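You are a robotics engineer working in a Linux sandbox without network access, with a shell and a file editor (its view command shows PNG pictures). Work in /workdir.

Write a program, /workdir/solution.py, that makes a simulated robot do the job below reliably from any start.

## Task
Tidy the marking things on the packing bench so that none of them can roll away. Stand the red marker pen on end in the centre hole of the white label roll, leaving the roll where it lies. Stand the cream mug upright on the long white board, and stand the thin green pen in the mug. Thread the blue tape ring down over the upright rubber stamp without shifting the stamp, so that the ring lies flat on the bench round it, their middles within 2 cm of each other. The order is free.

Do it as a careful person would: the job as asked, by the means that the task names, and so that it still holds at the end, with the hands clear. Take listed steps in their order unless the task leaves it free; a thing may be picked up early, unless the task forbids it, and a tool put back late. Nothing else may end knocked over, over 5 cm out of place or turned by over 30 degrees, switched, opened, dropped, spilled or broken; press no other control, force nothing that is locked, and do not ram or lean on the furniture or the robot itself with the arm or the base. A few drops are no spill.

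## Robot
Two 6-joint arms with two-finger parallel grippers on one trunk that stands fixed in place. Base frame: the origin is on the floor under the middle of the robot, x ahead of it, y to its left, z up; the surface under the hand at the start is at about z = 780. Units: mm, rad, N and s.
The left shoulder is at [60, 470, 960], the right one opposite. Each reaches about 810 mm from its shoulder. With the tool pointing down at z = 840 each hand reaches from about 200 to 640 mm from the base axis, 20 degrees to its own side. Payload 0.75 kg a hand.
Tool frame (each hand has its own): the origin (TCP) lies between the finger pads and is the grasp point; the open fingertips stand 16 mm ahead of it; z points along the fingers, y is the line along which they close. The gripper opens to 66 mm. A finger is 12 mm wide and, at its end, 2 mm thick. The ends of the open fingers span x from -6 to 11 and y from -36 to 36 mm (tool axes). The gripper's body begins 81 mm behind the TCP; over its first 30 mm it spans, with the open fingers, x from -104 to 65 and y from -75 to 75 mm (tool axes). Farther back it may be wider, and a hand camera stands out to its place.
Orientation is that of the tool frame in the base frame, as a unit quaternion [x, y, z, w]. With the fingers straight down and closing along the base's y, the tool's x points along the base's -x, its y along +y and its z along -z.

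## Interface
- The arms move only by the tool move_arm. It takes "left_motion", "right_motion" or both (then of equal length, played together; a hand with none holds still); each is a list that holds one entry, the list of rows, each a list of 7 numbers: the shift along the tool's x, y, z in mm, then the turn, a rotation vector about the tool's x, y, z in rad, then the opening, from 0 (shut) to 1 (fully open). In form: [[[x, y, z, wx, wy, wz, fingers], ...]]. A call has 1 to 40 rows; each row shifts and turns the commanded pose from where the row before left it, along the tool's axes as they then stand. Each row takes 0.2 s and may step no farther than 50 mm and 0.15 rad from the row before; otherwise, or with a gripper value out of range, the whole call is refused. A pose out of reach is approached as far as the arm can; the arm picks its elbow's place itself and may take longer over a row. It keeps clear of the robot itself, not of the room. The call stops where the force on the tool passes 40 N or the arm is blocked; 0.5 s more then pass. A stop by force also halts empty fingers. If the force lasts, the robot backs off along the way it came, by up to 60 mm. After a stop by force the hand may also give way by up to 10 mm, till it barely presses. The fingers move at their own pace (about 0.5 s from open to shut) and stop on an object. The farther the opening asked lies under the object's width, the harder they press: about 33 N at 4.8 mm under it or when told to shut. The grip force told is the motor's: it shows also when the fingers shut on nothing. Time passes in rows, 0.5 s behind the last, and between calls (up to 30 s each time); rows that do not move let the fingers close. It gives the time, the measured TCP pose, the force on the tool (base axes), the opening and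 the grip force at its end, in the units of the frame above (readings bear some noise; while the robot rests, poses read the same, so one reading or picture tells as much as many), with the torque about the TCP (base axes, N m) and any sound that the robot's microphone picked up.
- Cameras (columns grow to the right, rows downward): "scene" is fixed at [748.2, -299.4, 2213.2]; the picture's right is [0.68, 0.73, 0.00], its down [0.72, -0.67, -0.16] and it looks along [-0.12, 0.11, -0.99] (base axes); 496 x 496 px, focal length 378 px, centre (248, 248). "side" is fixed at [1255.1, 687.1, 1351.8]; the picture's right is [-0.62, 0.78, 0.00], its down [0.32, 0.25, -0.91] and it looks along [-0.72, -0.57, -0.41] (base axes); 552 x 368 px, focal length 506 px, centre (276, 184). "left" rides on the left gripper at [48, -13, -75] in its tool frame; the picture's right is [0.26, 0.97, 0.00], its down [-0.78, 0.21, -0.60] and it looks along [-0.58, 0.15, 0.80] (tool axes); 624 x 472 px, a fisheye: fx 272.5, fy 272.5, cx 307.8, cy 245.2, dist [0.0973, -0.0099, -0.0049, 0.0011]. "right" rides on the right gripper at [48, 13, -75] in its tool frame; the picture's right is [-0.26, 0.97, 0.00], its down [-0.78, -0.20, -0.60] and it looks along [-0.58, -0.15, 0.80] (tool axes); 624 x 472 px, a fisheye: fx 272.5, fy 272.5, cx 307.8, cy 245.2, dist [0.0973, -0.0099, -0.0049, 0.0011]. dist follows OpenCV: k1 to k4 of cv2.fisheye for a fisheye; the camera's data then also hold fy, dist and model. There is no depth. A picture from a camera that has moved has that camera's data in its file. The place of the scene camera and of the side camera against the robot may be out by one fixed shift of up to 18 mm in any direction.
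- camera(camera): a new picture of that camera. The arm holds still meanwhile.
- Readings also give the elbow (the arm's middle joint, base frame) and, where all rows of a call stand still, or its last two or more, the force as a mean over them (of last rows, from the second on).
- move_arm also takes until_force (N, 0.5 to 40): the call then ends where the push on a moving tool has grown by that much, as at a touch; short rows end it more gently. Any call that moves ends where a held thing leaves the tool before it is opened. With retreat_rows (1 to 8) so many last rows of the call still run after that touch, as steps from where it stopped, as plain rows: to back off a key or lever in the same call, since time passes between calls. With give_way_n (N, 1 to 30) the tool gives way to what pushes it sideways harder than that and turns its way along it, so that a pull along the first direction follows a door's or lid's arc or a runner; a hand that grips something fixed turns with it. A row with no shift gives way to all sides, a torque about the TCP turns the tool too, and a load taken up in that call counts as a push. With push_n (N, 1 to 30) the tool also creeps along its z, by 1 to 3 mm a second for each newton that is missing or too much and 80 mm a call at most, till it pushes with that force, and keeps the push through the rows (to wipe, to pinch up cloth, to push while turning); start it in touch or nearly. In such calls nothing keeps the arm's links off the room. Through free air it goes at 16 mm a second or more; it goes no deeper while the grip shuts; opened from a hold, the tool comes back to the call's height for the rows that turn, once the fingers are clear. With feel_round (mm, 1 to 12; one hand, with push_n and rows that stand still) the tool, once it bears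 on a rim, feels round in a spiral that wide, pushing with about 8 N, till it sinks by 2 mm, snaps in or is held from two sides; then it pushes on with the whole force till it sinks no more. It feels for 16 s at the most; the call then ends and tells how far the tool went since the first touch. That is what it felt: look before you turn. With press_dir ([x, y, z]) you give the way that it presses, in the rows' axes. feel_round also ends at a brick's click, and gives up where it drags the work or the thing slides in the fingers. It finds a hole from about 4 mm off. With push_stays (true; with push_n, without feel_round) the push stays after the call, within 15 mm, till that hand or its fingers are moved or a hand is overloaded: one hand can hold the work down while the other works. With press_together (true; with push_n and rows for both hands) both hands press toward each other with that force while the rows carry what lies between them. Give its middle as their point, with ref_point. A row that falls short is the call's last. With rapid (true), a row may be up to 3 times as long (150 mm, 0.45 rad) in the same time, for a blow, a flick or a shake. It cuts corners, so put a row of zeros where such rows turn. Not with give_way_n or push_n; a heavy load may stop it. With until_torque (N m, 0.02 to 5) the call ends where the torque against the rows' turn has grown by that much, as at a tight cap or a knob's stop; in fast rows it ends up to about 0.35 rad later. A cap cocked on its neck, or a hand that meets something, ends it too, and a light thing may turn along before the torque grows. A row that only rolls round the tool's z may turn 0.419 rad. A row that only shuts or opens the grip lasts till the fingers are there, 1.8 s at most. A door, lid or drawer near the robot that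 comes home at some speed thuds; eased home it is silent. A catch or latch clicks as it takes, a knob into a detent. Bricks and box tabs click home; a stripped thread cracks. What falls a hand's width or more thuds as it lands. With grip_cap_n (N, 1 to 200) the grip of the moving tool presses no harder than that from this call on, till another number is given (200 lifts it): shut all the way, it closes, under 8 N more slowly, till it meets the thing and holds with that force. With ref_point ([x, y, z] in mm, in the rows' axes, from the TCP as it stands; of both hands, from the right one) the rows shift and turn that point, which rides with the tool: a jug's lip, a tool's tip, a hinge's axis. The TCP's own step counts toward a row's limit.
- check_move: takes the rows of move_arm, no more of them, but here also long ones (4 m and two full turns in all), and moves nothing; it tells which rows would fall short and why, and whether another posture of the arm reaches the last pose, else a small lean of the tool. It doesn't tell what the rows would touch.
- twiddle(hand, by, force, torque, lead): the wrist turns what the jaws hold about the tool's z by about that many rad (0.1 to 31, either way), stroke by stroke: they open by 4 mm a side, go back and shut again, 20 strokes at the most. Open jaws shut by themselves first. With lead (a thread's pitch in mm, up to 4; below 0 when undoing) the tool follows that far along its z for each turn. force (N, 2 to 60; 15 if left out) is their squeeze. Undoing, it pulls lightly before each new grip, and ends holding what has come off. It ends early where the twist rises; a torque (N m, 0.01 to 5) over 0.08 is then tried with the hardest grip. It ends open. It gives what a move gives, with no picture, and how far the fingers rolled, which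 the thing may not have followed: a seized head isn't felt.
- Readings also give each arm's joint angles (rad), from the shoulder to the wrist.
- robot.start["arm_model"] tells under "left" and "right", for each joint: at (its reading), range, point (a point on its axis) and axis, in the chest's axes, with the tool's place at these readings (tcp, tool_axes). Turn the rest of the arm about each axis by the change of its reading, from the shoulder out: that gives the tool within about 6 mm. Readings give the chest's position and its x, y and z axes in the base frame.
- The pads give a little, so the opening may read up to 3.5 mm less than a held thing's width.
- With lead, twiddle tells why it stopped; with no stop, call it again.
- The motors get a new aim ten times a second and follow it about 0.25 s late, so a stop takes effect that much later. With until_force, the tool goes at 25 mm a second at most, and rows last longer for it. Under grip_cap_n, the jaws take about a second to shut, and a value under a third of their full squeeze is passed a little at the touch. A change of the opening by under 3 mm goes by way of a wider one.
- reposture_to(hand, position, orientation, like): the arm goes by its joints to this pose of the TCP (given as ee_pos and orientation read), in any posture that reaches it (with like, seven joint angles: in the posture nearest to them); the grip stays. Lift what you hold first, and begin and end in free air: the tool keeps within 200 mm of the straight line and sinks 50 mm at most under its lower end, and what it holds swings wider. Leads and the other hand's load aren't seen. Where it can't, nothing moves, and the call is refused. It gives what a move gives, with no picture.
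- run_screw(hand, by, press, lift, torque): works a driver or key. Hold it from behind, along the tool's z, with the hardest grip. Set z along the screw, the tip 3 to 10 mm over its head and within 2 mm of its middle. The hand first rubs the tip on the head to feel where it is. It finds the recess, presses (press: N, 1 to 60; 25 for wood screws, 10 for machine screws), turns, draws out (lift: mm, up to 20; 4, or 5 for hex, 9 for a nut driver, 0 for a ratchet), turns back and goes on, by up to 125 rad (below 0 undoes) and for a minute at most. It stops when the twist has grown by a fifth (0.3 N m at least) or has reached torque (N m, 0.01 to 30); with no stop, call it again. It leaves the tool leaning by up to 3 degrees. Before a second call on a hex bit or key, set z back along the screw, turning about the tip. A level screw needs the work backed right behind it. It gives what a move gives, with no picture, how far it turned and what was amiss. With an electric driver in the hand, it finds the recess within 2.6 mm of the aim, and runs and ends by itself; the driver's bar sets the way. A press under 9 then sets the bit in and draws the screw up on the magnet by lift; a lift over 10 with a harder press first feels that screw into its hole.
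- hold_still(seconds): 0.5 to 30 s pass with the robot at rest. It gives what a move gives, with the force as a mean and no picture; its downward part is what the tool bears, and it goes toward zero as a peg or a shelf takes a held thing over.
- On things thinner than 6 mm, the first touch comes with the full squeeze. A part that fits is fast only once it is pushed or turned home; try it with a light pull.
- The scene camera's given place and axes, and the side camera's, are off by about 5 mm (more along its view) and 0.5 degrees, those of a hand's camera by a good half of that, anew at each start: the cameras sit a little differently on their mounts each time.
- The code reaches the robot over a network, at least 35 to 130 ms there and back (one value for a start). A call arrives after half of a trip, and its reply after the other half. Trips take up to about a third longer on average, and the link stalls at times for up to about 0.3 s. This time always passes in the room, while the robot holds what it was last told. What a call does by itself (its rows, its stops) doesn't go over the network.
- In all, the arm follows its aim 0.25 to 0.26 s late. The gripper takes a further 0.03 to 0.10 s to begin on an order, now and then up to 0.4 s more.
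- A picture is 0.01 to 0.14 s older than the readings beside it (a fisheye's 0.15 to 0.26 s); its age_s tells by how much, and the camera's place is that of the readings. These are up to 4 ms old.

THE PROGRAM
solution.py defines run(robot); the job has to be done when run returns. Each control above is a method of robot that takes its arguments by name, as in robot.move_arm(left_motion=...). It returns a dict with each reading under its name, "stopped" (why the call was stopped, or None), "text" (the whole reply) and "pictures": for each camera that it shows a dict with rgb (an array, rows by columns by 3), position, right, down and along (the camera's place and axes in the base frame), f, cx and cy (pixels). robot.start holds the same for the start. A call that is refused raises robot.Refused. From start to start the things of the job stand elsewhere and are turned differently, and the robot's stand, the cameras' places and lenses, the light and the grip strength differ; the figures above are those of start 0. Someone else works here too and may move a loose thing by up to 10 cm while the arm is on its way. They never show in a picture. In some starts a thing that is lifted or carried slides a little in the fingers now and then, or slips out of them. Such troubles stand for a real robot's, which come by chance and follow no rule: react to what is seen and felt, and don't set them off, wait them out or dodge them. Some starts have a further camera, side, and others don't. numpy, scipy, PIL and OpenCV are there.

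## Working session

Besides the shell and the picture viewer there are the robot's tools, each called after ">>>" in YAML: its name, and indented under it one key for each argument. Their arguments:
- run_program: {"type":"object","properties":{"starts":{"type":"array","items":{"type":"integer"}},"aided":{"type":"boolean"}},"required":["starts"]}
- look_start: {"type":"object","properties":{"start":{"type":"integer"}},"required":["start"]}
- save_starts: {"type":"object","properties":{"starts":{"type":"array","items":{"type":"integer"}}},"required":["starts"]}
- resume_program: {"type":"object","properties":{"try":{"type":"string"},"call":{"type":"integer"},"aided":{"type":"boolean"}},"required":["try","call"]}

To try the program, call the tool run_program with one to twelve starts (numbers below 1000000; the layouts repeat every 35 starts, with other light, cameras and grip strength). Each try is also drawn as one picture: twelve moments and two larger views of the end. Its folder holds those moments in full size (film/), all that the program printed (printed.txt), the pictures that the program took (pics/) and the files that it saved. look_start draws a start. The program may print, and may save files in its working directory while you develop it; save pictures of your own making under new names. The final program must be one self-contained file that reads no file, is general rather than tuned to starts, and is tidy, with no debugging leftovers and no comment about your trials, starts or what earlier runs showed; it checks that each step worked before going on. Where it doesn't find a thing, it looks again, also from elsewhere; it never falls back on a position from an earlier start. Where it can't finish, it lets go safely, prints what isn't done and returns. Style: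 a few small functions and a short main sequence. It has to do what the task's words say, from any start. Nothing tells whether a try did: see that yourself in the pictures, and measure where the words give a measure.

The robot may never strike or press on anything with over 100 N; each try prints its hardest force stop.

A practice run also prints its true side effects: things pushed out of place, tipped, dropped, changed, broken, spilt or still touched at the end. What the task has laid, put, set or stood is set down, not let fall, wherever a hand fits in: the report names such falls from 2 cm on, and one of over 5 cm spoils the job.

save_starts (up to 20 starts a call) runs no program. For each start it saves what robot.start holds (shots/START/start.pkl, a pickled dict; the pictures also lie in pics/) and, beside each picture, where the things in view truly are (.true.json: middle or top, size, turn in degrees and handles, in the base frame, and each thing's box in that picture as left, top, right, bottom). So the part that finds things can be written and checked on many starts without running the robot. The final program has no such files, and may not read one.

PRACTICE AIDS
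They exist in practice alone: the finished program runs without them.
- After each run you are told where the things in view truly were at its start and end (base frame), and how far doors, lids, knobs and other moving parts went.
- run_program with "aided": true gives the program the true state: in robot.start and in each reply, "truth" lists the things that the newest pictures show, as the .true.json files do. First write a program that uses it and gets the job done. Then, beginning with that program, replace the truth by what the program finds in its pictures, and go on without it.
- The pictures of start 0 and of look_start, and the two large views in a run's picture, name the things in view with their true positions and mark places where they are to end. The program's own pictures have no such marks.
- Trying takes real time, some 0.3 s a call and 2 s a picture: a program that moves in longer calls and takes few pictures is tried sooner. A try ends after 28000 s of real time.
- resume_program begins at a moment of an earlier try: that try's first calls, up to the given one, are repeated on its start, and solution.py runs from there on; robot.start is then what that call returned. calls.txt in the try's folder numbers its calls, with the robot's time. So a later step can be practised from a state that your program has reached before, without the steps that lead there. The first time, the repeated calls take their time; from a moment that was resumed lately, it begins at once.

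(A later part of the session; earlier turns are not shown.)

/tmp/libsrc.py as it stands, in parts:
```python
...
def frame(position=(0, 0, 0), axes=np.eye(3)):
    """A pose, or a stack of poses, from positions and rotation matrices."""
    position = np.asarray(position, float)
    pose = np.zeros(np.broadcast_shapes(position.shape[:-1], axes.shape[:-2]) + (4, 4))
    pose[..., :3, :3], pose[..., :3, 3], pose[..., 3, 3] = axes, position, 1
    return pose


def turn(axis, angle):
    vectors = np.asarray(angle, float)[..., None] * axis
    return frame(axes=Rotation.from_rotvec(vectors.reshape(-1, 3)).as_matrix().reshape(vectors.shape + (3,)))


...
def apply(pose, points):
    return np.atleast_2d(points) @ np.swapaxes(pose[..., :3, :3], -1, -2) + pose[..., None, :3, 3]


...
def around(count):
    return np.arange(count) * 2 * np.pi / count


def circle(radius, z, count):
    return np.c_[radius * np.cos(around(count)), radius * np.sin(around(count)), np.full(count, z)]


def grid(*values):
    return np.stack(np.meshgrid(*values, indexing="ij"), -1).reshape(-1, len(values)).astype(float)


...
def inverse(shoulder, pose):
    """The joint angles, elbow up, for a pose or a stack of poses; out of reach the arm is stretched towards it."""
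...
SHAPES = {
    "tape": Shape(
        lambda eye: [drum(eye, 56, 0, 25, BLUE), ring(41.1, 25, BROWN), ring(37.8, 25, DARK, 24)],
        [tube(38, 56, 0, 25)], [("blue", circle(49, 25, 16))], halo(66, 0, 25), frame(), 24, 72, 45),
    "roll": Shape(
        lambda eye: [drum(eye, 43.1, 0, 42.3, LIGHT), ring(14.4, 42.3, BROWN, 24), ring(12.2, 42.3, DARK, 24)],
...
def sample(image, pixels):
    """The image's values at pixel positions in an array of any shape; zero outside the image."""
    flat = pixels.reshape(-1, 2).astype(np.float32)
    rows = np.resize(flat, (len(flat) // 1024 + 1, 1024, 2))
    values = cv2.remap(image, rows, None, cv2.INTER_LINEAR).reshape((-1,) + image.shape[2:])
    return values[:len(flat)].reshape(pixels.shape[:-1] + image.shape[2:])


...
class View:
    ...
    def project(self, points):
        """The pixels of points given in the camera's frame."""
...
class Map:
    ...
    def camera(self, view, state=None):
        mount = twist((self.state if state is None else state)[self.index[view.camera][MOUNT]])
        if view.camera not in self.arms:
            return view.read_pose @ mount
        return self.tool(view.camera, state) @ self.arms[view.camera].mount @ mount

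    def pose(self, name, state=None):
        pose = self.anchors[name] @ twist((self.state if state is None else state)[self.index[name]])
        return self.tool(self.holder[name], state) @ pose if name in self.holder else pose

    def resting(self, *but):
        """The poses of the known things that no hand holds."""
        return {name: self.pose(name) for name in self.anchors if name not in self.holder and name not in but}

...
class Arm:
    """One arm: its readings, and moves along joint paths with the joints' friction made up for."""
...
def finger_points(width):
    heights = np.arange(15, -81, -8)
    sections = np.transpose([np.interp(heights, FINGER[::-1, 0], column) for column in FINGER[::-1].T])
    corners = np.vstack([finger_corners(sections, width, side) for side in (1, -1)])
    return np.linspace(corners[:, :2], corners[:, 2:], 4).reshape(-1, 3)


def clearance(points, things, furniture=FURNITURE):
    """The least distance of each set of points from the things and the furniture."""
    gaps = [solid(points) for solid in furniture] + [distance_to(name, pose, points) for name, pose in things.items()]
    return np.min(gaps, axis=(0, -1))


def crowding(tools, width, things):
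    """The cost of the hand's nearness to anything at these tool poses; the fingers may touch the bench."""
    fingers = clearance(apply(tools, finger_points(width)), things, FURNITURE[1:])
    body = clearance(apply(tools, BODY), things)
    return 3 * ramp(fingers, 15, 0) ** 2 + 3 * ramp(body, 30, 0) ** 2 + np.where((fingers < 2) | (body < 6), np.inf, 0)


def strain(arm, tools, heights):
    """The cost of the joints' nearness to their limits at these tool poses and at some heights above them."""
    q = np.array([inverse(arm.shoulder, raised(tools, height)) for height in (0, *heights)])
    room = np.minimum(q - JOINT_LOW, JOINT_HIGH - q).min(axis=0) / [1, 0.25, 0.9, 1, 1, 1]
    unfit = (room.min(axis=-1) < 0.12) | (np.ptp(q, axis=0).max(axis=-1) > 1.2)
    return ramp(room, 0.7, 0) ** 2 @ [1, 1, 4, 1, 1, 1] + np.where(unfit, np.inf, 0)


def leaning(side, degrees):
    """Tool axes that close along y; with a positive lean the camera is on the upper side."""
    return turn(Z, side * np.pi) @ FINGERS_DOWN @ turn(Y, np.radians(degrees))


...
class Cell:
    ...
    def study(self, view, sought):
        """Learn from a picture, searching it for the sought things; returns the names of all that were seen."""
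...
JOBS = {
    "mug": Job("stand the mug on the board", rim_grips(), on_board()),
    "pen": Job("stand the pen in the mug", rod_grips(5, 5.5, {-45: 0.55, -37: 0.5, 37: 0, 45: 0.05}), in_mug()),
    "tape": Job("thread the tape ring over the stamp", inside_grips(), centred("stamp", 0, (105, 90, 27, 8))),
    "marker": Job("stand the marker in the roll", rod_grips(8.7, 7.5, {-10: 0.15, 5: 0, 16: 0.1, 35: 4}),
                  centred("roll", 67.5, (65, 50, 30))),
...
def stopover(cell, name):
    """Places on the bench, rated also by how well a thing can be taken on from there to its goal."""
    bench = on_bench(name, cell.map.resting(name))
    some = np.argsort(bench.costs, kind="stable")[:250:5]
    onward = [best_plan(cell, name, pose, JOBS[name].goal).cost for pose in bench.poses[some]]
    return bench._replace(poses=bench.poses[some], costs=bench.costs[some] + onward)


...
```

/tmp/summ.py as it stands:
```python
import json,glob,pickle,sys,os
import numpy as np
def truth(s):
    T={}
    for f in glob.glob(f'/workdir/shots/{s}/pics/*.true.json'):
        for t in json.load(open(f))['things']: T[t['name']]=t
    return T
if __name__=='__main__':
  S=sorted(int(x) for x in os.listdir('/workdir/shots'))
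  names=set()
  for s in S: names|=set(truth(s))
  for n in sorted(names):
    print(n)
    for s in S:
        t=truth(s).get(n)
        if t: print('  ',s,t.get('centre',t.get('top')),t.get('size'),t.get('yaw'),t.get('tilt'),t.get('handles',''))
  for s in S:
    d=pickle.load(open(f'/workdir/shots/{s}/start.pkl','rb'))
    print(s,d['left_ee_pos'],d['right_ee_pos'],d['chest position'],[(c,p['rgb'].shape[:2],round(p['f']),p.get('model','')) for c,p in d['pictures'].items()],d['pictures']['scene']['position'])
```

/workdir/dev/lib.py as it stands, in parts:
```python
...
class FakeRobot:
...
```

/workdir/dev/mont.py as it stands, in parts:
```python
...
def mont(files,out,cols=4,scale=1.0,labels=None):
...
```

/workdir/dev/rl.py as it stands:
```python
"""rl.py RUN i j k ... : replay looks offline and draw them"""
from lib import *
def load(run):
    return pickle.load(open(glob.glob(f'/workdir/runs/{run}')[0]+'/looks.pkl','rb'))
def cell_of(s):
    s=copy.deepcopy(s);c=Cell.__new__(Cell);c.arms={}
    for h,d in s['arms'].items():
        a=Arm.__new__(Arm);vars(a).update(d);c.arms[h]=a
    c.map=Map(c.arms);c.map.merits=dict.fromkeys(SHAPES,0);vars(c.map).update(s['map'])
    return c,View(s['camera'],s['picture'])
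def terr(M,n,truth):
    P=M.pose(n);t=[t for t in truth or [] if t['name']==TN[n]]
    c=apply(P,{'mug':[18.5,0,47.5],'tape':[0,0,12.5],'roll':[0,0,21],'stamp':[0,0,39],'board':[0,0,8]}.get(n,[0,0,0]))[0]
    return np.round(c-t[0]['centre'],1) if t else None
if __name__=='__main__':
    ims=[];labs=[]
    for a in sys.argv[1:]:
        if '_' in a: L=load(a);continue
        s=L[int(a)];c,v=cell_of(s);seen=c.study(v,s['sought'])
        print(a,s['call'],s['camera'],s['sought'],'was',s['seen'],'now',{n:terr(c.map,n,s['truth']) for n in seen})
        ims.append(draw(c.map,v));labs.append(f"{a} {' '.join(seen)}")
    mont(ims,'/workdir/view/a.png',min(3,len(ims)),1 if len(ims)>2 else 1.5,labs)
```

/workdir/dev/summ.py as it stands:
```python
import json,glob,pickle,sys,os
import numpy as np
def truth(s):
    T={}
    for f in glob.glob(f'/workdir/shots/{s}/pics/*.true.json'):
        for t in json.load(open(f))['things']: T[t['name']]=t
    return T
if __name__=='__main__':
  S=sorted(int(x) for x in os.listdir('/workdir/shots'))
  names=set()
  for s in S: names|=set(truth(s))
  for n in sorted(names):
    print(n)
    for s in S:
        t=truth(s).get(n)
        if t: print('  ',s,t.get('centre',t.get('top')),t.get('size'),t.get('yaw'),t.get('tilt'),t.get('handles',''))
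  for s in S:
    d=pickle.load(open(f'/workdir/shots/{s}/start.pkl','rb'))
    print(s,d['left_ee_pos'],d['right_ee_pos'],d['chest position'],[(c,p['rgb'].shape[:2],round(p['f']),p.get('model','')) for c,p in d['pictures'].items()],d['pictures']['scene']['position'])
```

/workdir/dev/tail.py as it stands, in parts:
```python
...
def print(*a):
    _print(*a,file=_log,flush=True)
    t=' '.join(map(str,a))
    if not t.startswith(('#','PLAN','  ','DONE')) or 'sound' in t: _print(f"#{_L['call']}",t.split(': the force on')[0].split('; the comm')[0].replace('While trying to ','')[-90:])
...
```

View /workdir/view/a.png

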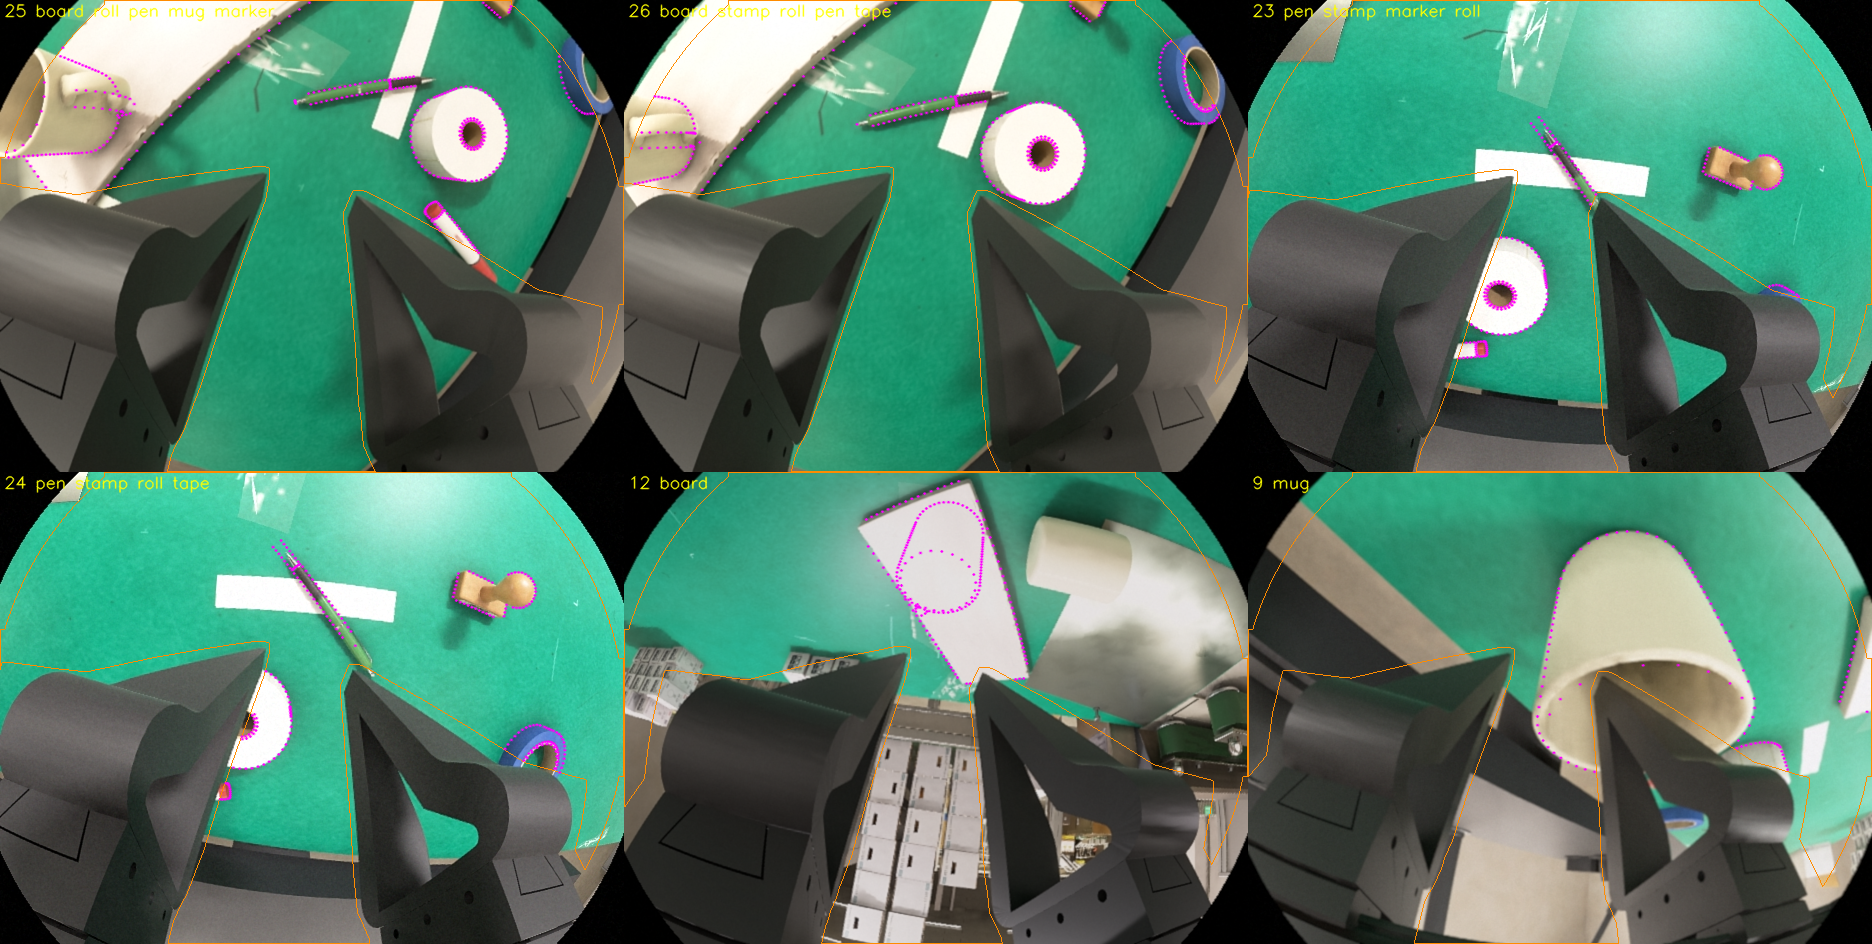

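```bash
cd /workdir && grep -l "FORCED" runs/*/log.txt | wc -l; grep -h -c "" /dev/null; for f in runs/0{1,2}*/log.txt; do grep -q FORCED $f || grep -H "slipped\|left the\|thud\|no longer" $f | cut -c1-230; done | head -50; cat runs/*/calls.txt | wc -l; cat dev/t_plan.py
```

```text
8
0
runs/013_start14/log.txt:#13 t=57.6 l <lambda>/place/lower/travel n=20 p=[604.9, 267.9, 955.8] F=[4.3, -1.3, -5.8] w=0.0 gf=18.8 stopped in row 18 (left hand): the held thing left the tool; the commanded pose is now the measured o
runs/013_start14/log.txt:While trying to stand the mug on the board: the left arm stopped in row 18 (left hand): the held thing left the tool; the commanded pose is now the measured one
runs/017_start37/log.txt:#21 t=55.6 l <lambda>/place/lower/travel n=12 p=[276.0, 249.9, 916.4] F=[4.6, -6.7, 0.0] w=0.0 gf=19.0 stopped in row 5 (left hand): the held thing left the tool; the commanded pose is now the measured one
runs/017_start37/log.txt:While trying to stand the mug on the board: the left arm stopped in row 5 (left hand): the held thing left the tool; the commanded pose is now the measured one
runs/020_start14/log.txt:#19 t=59.4 l _run/place/lower/travel/s2 n=2 p=[582.1, 306.0, 959.0] F=[9.9, -1.7, 4.5] w=0.0 gf=18.6 stopped in row 2 (left hand): the held thing left the tool; the commanded pose is now the measured one 
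runs/021_start9/log.txt:#14 t=50.5 l attempt/<lambda>/place/lower/travel n=29 p=[439.2, 325.8, 898.1] F=[13.0, -8.6, -3.8] w=0.0 gf=22.2 stopped in row 10 (left hand): the held thing left the tool; the commanded pose is now the me
runs/021_start9/log.txt:While trying to stand the mug on the board: the left arm stopped in row 10 (left hand): the held thing left the tool; the commanded pose is now the measured one
runs/021_start9/log.txt:#114 t=265.2 l attempt/<lambda>/place/lower/travel n=8 p=[292.8, 58.2, 832.2] F=[3.2, -5.2, 0.1] w=0.0 gf=17.8 stopped in row 8 (left hand): the held thing left the tool; the commanded pose is now the measu
runs/021_start9/log.txt:While trying to stand the marker in the roll: the left arm stopped in row 8 (left hand): the held thing left the tool; the commanded pose is now the measured one
runs/024_start46/log.txt:#13 t=49.5 l attempt/<lambda>/place/lower/travel n=26 p=[585.8, 148.6, 903.3] F=[24.9, -14.7, -1.8] w=0.0 gf=19.3 stopped in row 21 (left hand): the held thing left the tool; the commanded pose is now the 
runs/024_start46/log.txt:While trying to stand the mug on the board: the left arm stopped in row 21 (left hand): the held thing left the tool; the commanded pose is now the measured one
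runs/026_start72/log.txt:#14 t=57.0 l attempt/<lambda>/place/lower/travel n=29 p=[400.0, 237.3, 896.9] F=[15.8, -6.1, -4.4] w=0.0 gf=15.7 stopped in row 9 (left hand): the held thing left the tool; the commanded pose is now the me
runs/026_start72/log.txt:While trying to stand the mug on the board: the left arm stopped in row 9 (left hand): the held thing left the tool; the commanded pose is now the measured one
runs/027_start70/log.txt:#13 t=53.3 l attempt/<lambda>/place/lower/travel n=23 p=[522.0, 308.2, 900.8] F=[15.7, -8.0, -2.8] w=0.0 gf=26.1 stopped in row 11 (left hand): the held thing left the tool; the commanded pose is now the m
runs/027_start70/log.txt:While trying to stand the mug on the board: the left arm stopped in row 11 (left hand): the held thing left the tool; the commanded pose is now the measured one
runs/028_start84/log.txt:#14 t=58.2 l attempt/<lambda>/place/lower/travel n=18 p=[538.9, 342.3, 913.4] F=[12.8, -1.6, -0.1] w=0.0 gf=18.7 stopped in row 11 (left hand): the held thing left the tool; the commanded pose is now the m
runs/028_start84/log.txt:While trying to stand the mug on the board: the left arm stopped in row 11 (left hand): the held thing left the tool; the commanded pose is now the measured one
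runs/028_start84/log.txt:#50 t=115.7 l attempt/<lambda>/place/lower/travel n=27 p=[415.6, 54.1, 901.8] F=[-3.0, 3.7, 2.8] w=0.0 gf=18.2 stopped in row 9 (left hand): the held thing left the tool; the commanded pose is now the meas
runs/028_start84/log.txt:While trying to stand the pen in the mug: the left arm stopped in row 9 (left hand): the held thing left the tool; the commanded pose is now the measured one
11918
from lib import *
from summ import truth
def tposes(T):
    P={}
    for n in SHAPES:
        if TN[n] in T:
            p,y=truthxy(T[TN[n]]);P[n]=frame([*p,780])@turn(Z,np.radians(y))@SHAPES[n].rest
    return P
def desc(T):
    return f'p{T[:3,3].round()} lean{np.degrees(np.arccos(-T[2,2]))*np.sign(T[2,0]):.0f}'
if __name__=='__main__':
  for s in map(int,sys.argv[2:]):
    P=tposes(truth(s));R=FakeRobot(s)
    if 'stamp' not in P: P['stamp']=frame([450,0,780])@turn(Z,np.pi/2)
    arms={h:Arm(R,h) for h in('left','right')}
    for n in sys.argv[1].split(','):
      for k in range(2):
        t=time.time();J=JOBS[n];oth={k:v for k,v in P.items() if k!=n}
        for G in(J.goal,on_bench(n,oth)):
            p=min([choose(a,P[n],J.grips,G,oth) for a in arms.values()],key=lambda p:p.cost)
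            if p.grip is not None: break
        else: print(s,n,'NO PLAN');break
        goal=P.get(G.target,frame())@p.spot;a=arms[p.hand];A,B=P[n]@p.grip,goal@p.grip
        print(s,n,p.hand[0],'' if G.target else 'RELAY',round(p.cost,1),desc(A),'q3',inverse(a.shoulder,A)[2].round(2),'c',clearance(apply(A,finger_points(J.grips.approach)),oth,FURNITURE[1:]).round(),clearance(apply(A,BODY),oth).round(),'->',desc(B),inverse(a.shoulder,B),p.spot[:2,3].round(),'c',clearance(apply(B,finger_points(J.grips.release)),oth,FURNITURE[1:]).round(),clearance(apply(B,BODY),oth).round(),f'{time.time()-t:.1f}s')
        P[n]=goal
        if G.target: break
```

```bash
cd /workdir/dev && cat > t_why.py <<'E'
from rl import *
L=load(sys.argv[1]);s=L[int(sys.argv[2])];name=sys.argv[3]
c,v=cell_of(s);c.study(v,s['sought']);c.hand='left'
P=c.map.pose(name);th=c.map.resting(name);g=JOBS[name].grips
print({n:p[:3,3].round() for n,p in th.items()},P[:3,3],P[:3,2])
for h,a in c.arms.items():
    st=strain(a,P@g.tools,(50,100));cr=crowding(P@g.tools,g.approach,th)
    print(h,'strain ok',np.isfinite(st).sum(),'crowd ok',np.isfinite(cr).sum(),'both',np.isfinite(st+cr).sum(),'of',len(st))
    for i in np.argsort(st)[:3]: print('  ',st[i],cr[i],inverse(a.shoulder,P@g.tools[i]),g.tools[i][:3,3])
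so=stopover(c,name);print(np.sort(so.costs)[:5])
E
timeout 300 python3 t_why.py 029_start107 26 pen;timeout 300 python3 t_why.py 029_start110 24 pen
```

```text
{'tape': array([ 256., -172.,  780.]), 'roll': array([408.,  50., 779.]), 'stamp': array([ 429., -149.,  780.]), 'marker': array([324., 140., 788.]), 'mug': array([736., 194., 798.]), 'board': array([711., 104., 780.])} [506.06  57.48 784.92] [-0.74 -0.67 -0.  ]
left strain ok 0 crowd ok 57 both 0 of 120
   inf 0.32611083545483754 [-0.49  1.22  0.5  -0.57  1.64  1.94] [-11.09   0.   -51.15]
   inf 0.030199787748453805 [-0.51  1.21  0.5  -0.49  1.61  1.92] [-11.24   0.   -49.9 ]
   inf 0.0 [-0.54  1.2   0.5  -0.42  1.58  1.9 ] [-11.26   0.   -48.62]
right strain ok 9 crowd ok 57 both 0 of 120
   0.23435619858676576 inf [ 0.91  0.9   1.12 -0.15  0.61  0.27] [-11.24  -0.    49.9 ]
   0.31334055924984255 inf [ 0.91  0.89  1.17 -0.21  0.48  0.33] [-11.09  -0.    43.15]
   0.35057120990552376 inf [ 0.91  0.87  1.23 -0.23  0.46  0.35] [-11.09  -0.    51.15]
[3.21 3.34 3.34 3.37 3.43]
{'tape': array([ 372., -296.,  780.]), 'roll': array([368.,  85., 780.]), 'stamp': array([ 544., -123.,  780.]), 'marker': array([255., 154., 788.]), 'mug': array([713., 277., 797.]), 'board': array([745., 168., 780.])} [497.35  51.9  784.99] [ 0.63  0.78 -0.  ]
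left strain ok 0 crowd ok 117 both 0 of 120
   inf 0.0 [-1.02  1.22  0.5   0.57  1.64 -1.94] [-11.09   0.   -51.15]
   inf 0.0 [-1.    1.21  0.5   0.49  1.61 -1.92] [-11.24   0.   -49.9 ]
   inf 0.0 [-0.97  1.2   0.5   0.42  1.58 -1.89] [-11.26   0.   -48.62]
right strain ok 8 crowd ok 117 both 8 of 120
   0.19921505901063444 0.0 [ 0.87  0.86  1.2   0.02  0.56 -0.04] [-11.24   0.   -49.9 ]
   0.21342310345606907 0.0 [ 0.87  0.89  1.14  0.02  0.59 -0.04] [-11.24   0.   -41.9 ]
   0.28512194979960553 0.0 [ 0.87  0.91  1.08  0.02  0.72 -0.03] [-11.26   0.   -48.62]
[2.77 2.97 3.17 3.27 3.35]
```

```bash
cd /workdir/dev && cat > t_onb_collect.py <<'E'
from rl import *
out=[]
for r in sorted(glob.glob('/workdir/runs/02[46789]_*')):
    if not os.path.exists(r+'/looks.pkl'): continue
    L=pickle.load(open(r+'/looks.pkl','rb'));k=0
    for i,s in enumerate(L):
        t=[t for t in s['truth'] or [] if t['name']=='mug']
        if t and 841<t[0]['centre'][2]<847 and not s['map']['holder'] and 'mug' in s['seen'] and k<1:
            s['id']=f"{os.path.basename(r)}:{i}";out.append(s);k+=1
pickle.dump(out,open('/tmp/onboard.pkl','wb'));print(len(out))
ims=[]
for s in out:
    c,v=cell_of(s);c.study(v,[]);C=inv(c.map.camera(v))
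    def col(n,p):
        px=v.project(apply(C@c.map.pose(n),p));return sample(v.rgb,px)[sample(v.free,px)>.99]
    B=col('board',grid(np.arange(-60,61,10),np.arange(-170,171,10),[16]));M=col('mug',np.vstack([circle(30,z,20) for z in range(15,90,10)]))
    G=v.rgb[v.colours['bench']>.9]
    f=lambda A:(A[:,1]-A[:,2])/(A[:,1]+20)
    print(s['id'],'bench %.2f'%np.median(f(G)),'board',np.percentile(f(B),[10,30,50,70]),np.median(B,0),'mug',np.percentile(f(M),[5,25,50,90]))
    ims.append(v.picture['rgb'][...,::-1].copy())
mont(ims[::3][:12],'/workdir/view/a.png',4,.7,[s['id'] for s in out[::3]])
E
timeout 550 python3 t_onb_collect.py
```

```text
43
024_start36:12 bench 0.16 board [-0.01 -0.    0.    0.07] [218.54 223.54 224.31] mug [0.06 0.1  0.11 0.23]
024_start41:11 bench 0.15 board [-0.02 -0.02 -0.01  0.02] [234.88 240.07 244.  ] mug [0.06 0.12 0.13 0.18]
024_start42:11 bench 0.20 board [-0.    0.    0.    0.08] [254.34 254.27 254.  ] mug [0.13 0.16 0.17 0.22]
024_start43:15 bench 0.21 board [0.01 0.01 0.02 0.08] [246.56 239.68 235.71] mug [0.1  0.17 0.19 0.26]
024_start44:9 bench 0.19 board [-0.01 -0.    0.    0.08] [234.8  238.   238.65] mug [0.07 0.15 0.16 0.22]
024_start45:11 bench 0.17 board [-0.    0.01  0.01  0.1 ] [206.86 204.27 202.56] mug [0.09 0.13 0.16 0.22]
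024_start46:17 bench 0.23 board [0.01 0.02 0.03 0.09] [254.49 253.89 246.03] mug [0.08 0.11 0.21 0.27]
024_start47:15 bench 0.20 board [0.02 0.02 0.03 0.12] [253.61 248.49 238.63] mug [0.1  0.15 0.18 0.24]
024_start48:12 bench 0.16 board [0.01 0.01 0.03 0.13] [249.78 238.2  230.7 ] mug [0.07 0.14 0.16 0.23]
024_start49:11 bench 0.18 board [0.01 0.02 0.02 0.03] [238.66 228.92 224.53] mug [0.1  0.14 0.16 0.22]
026_start44:10 bench 0.20 board [0.   0.   0.01 0.04] [248.31 248.   246.41] mug [0.1  0.15 0.17 0.21]
026_start50:10 bench 0.23 board [0.02 0.02 0.03 0.08] [229.87 234.99 228.58] mug [0.09 0.15 0.17 0.28]
026_start51:11 bench 0.19 board [-0.    0.    0.    0.09] [253.98 253.78 253.34] mug [0.08 0.14 0.17 0.22]
026_start52:10 bench 0.22 board [0.04 0.04 0.05 0.07] [245.84 233.85 222.16] mug [0.15 0.19 0.2  0.23]
026_start53:10 bench 0.15 board [-0.    0.    0.    0.01] [254.27 254.3  254.06] mug [0.05 0.12 0.13 0.2 ]
026_start54:10 bench 0.22 board [-0.  0.  0.  0.] [254.54 254.49 254.4 ] mug [0.03 0.08 0.19 0.24]
026_start72:20 bench 0.20 board [-0.    0.    0.01  0.03] [254.34 254.   252.1 ] mug [0.11 0.16 0.17 0.21]
026_start79:10 bench 0.22 board [0.01 0.02 0.02 0.03] [240.2  233.66 228.03] mug [0.1  0.15 0.19 0.25]
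027_start46:14 bench 0.23 board [0.   0.01 0.03 0.08] [254.52 254.23 247.77] mug [0.08 0.12 0.21 0.27]
027_start49:10 bench 0.18 board [0.01 0.01 0.02 0.06] [253.05 246.41 241.4 ] mug [0.1  0.14 0.16 0.22]
027_start50:10 bench 0.23 board [0.   0.   0.01 0.07] [251.98 254.27 250.68] mug [0.08 0.15 0.17 0.28]
027_start70:16 bench 0.22 board [-0.    0.    0.    0.03] [254.81 254.78 254.71] mug [0.06 0.17 0.19 0.26]
027_start71:10 bench 0.19 board [0.01 0.01 0.02 0.1 ] [225.81 224.91 220.  ] mug [0.09 0.15 0.17 0.22]
027_start73:14 bench 0.18 board [0.   0.01 0.01 0.04] [188.56 190.22 187.91] mug [0.11 0.14 0.15 0.21]
027_start74:11 bench 0.22 board [0.   0.01 0.02 0.1 ] [254.   254.1  249.74] mug [0.09 0.18 0.2  0.26]
027_start75:10 bench 0.21 board [-0.    0.    0.    0.07] [254.19 254.12 254.  ] mug [0.08 0.17 0.19 0.25]
027_start76:10 bench 0.23 board [0.   0.01 0.02 0.1 ] [254.44 254.12 248.34] mug [0.12 0.21 0.22 0.27]
027_start9:10 bench 0.17 board [-0.01 -0.01 -0.   -0.  ] [244.73 248.15 249.53] mug [0.05 0.1  0.13 0.2 ]
028_start70:10 bench 0.22 board [-0.    0.    0.    0.04] [254.81 254.71 254.75] mug [0.05 0.17 0.19 0.26]
028_start77:19 bench 0.19 board [0.03 0.04 0.04 0.07] [254.18 248.5  238.53] mug [0.12 0.15 0.17 0.2 ]
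028_start78:10 bench 0.24 board [0.02 0.03 0.03 0.07] [249.4  246.89 238.97] mug [0.12 0.19 0.21 0.27]
028_start80:16 bench 0.16 board [0.01 0.01 0.01 0.09] [217.82 222.41 217.72] mug [0.07 0.13 0.16 0.2 ]
028_start81:10 bench 0.19 board [-0.01 -0.    0.    0.07] [246.   252.45 253.31] mug [0.06 0.13 0.19 0.24]
028_start82:11 bench 0.16 board [-0.    0.    0.    0.07] [254.51 254.17 254.  ] mug [0.05 0.09 0.12 0.22]
028_start83:10 bench 0.24 board [0.05 0.06 0.07 0.16] [236.64 229.59 212.07] mug [0.17 0.21 0.22 0.29]
028_start84:17 bench 0.24 board [0.04 0.06 0.06 0.11] [222.97 213.56 199.  ] mug [0.16 0.19 0.21 0.26]
028_start85:11 bench 0.18 board [-0.    0.    0.01  0.06] [253.56 252.89 250.68] mug [0.08 0.13 0.15 0.24]
028_start86:15 bench 0.18 board [0.01 0.01 0.02 0.08] [230.19 216.6  212.98] mug [0.07 0.12 0.15 0.21]
028_start87:11 bench 0.20 board [-0.    0.01  0.03  0.14] [239.25 232.36 224.12] mug [0.14 0.17 0.18 0.22]
028_start88:10 bench 0.19 board [0.   0.01 0.01 0.04] [236.   236.   233.05] mug [0.09 0.15 0.17 0.23]
029_start107:19 bench 0.23 board [0.02 0.03 0.04 0.12] [254.03 247.   235.38] mug [0.16 0.2  0.21 0.25]
029_start110:8 bench 0.18 board [-0.    0.    0.    0.01] [253.89 253.94 253.8 ] mug [0.08 0.16 0.18 0.22]
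029_start111:16 bench 0.18 board [0.   0.01 0.01 0.09] [199.81 197.66 195.77] mug [0.1  0.16 0.17 0.22]
```

View /workdir/view/a.png

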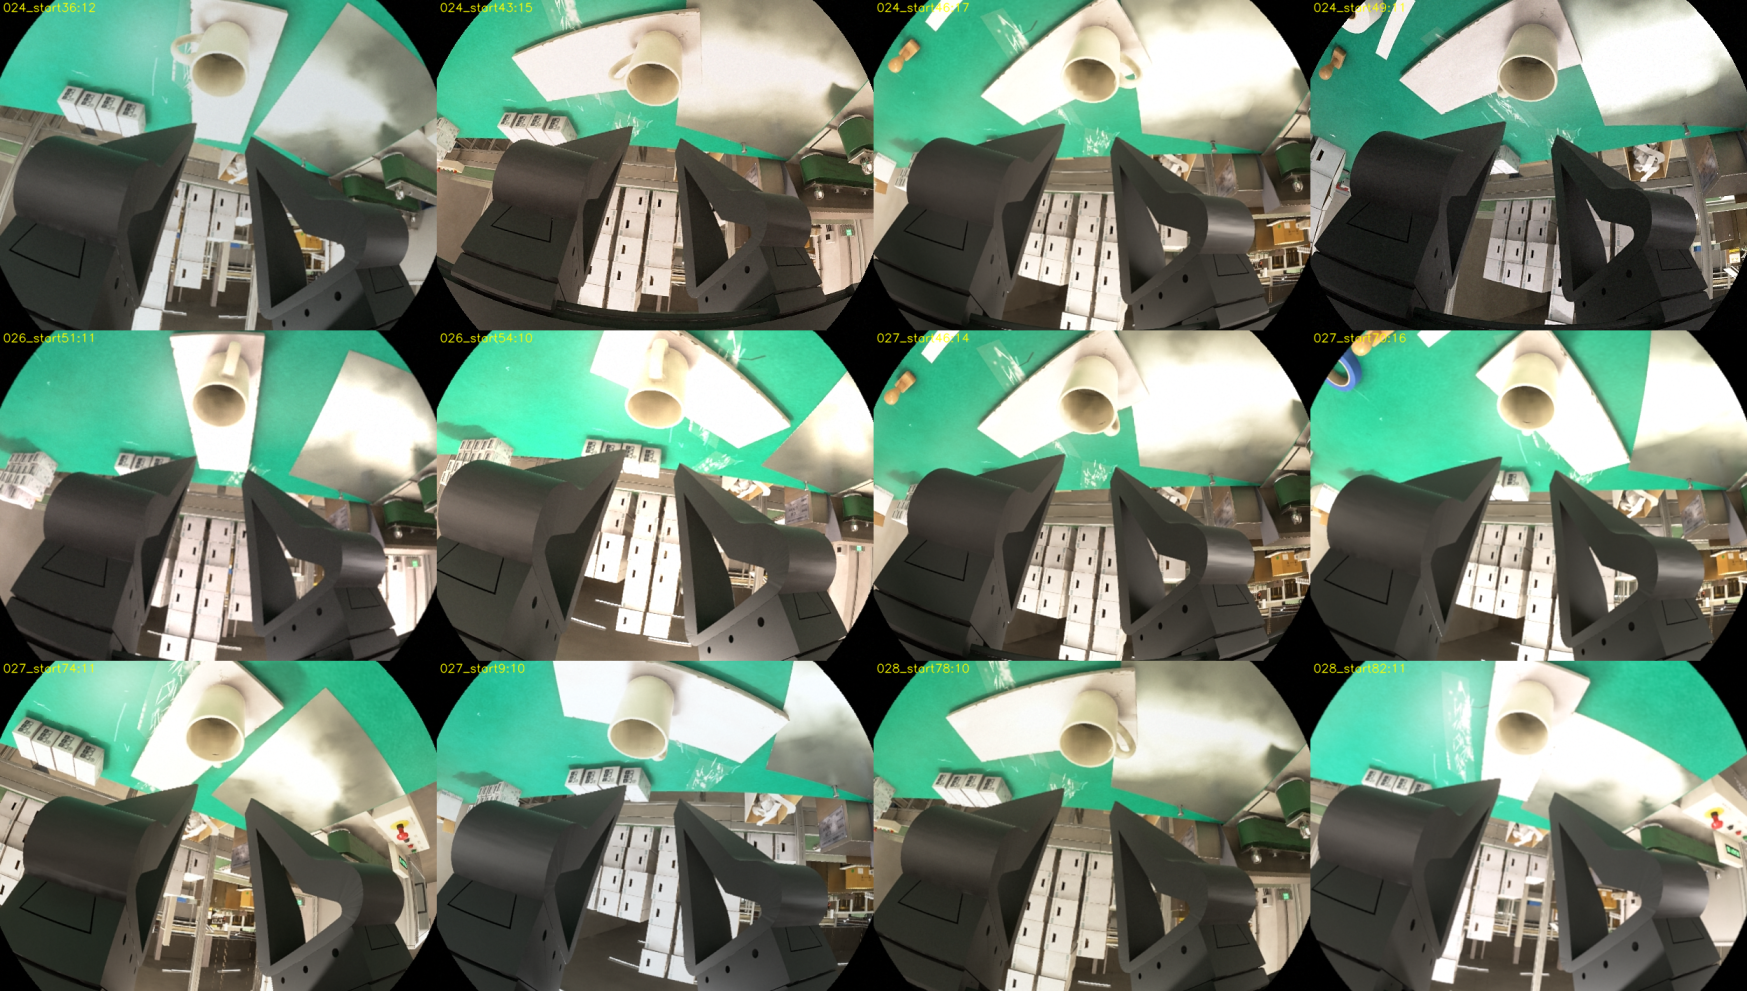

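```bash
cd /workdir/dev && cat > t_cover.py <<'E'
from t_plan import *
R=FakeRobot(0);arms={h:Arm(R,h) for h in('left','right')}
def rods(radius,depth,spots,leans,rolls):
    spot,side,lean,roll=grid(list(spots),[0,1],leans,np.radians(rolls)).T
    tips=frame(np.c_[spot,0*spot,4.5*np.abs(np.sin(np.radians(lean)))-depth])
    return turn(Y,-np.pi/2)@turn(X,roll)@tips@leaning(side,lean)@frame([-3,0,-15])
def cover(tools,rest,w,xs,ys):
    for x in xs:
        row=[]
        for y in ys:
            ok=0
            for h in around(12):
                T=frame([x,y,780])@turn(Z,h)@rest@tools
                ok+=any(np.isfinite(strain(a,T,(50,100))).any() for a in arms.values())
            row.append(ok)
        print('  ',x,row)
xs,ys=range(400,701,50),range(0,401,100)
for leans,rolls in ((np.arange(-35,36,5),[0]),(np.arange(-50,36,5),[0]),(np.arange(-50,36,5),[-15,0,15]),(np.arange(-50,36,5),[-25,0,25])):
    t=rods(5,5.5,[-45,-37,37,45],leans,rolls);rest=SHAPES['pen'].rest
    t=t[np.isfinite(crowding(frame([500,0,780])@rest@t,34,{}))];print('pen',leans[0],rolls,len(t));cover(t,rest,34,xs,ys)
rest=frame(39*Z)@turn(X,np.pi/2)@turn(Z,-0.48)@frame(-47*Z)
t=JOBS['mug'].grips.tools;t=t[np.isfinite(crowding(frame([500,0,780])@rest@t,36,{}))&(clearance(apply(frame([500,0,780])@rest@t,finger_points(36)),{})>2)];print('mug',len(t));cover(t,rest,36,xs,ys)
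E
timeout 550 python3 t_cover.py; cd ..; python3 - <<'E'
import pickle,numpy as np
for r,i in (('029_start105',-1),('029_start106',-1),('029_start109',-1),('029_start112',-1),('013_start14',-1),('020_start14',-1),('029_start108',-1)):
    L=pickle.load(open(f'runs/{r}/looks.pkl','rb'))
    t=[t for s in L for t in s['truth'] or [] if t['name']=='mug'][-1];print(r,{k:v for k,v in t.items() if k not in('box','size','name')})
E
```

```text
pen -35 [0] 120
   400 [12, 12, 12, 12, 12]
   450 [12, 12, 12, 12, 12]
   500 [12, 12, 12, 12, 12]
   550 [12, 12, 12, 12, 12]
   600 [8, 8, 10, 12, 12]
   650 [0, 6, 8, 8, 10]
   700 [0, 2, 6, 8, 8]
pen -50 [0] 144
   400 [12, 12, 12, 12, 12]
   450 [12, 12, 12, 12, 12]
   500 [12, 12, 12, 12, 12]
   550 [12, 12, 12, 12, 12]
   600 [10, 8, 10, 12, 12]
   650 [8, 6, 8, 8, 10]
   700 [0, 6, 6, 8, 8]
pen -50 [-15, 0, 15] 400
   400 [12, 12, 12, 12, 12]
   450 [12, 12, 12, 12, 12]
   500 [12, 12, 12, 12, 12]
   550 [12, 12, 12, 12, 12]
   600 [12, 10, 12, 12, 12]
   650 [10, 8, 10, 12, 12]
   700 [0, 6, 8, 8, 10]
pen -50 [-25, 0, 25] 352
   400 [12, 12, 12, 12, 12]
   450 [12, 12, 12, 12, 12]
   500 [12, 12, 12, 12, 12]
   550 [12, 12, 12, 12, 12]
   600 [12, 12, 12, 12, 12]
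   650 [10, 10, 12, 12, 12]
   700 [0, 6, 10, 12, 12]
mug 22
   400 [11, 12, 11, 12, 12]
   450 [11, 11, 10, 11, 12]
   500 [11, 10, 9, 10, 11]
   550 [9, 10, 9, 10, 10]
   600 [9, 7, 8, 8, 9]
   650 [6, 7, 7, 8, 8]
   700 [0, 5, 6, 6, 7]
029_start105 {'centre': [605.0, 231.0, 811.0], 'yaw': 1.0, 'tilt': 88, 'foot_top_z': [748.0, 874.0], 'handles': [[653.0, 239.0, 787.0]]}
029_start106 {'centre': [548.0, 246.0, 811.0], 'yaw': -64.0, 'tilt': 89, 'foot_top_z': [749.0, 872.0], 'handles': [[563.0, 199.0, 787.0]]}
029_start109 {'centre': [547.0, 420.0, 811.0], 'yaw': 60.0, 'tilt': 89, 'foot_top_z': [751.0, 871.0], 'handles': [[564.0, 466.0, 788.0]]}
029_start112 {'centre': [608.0, 480.0, 812.0], 'yaw': -149.0, 'tilt': 89, 'foot_top_z': [750.0, 874.0], 'handles': [[563.0, 462.0, 787.0]]}
013_start14 {'centre': [486.0, 327.0, 811.0], 'yaw': -113.0, 'tilt': 89, 'foot_top_z': [749.0, 872.0], 'handles': [[460.0, 286.0, 787.0]]}
020_start14 {'centre': [464.0, 381.0, 845.0], 'yaw': -153.0, 'tilt': 2, 'foot_top_z': [795.0, 895.0], 'handles': [[416.0, 357.0, 854.0]]}
029_start108 {'centre': [513.0, 279.0, 841.0], 'yaw': -56.0, 'tilt': 27, 'foot_top_z': [770.0, 912.0], 'handles': [[539.0, 236.0, 861.0]]}
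```

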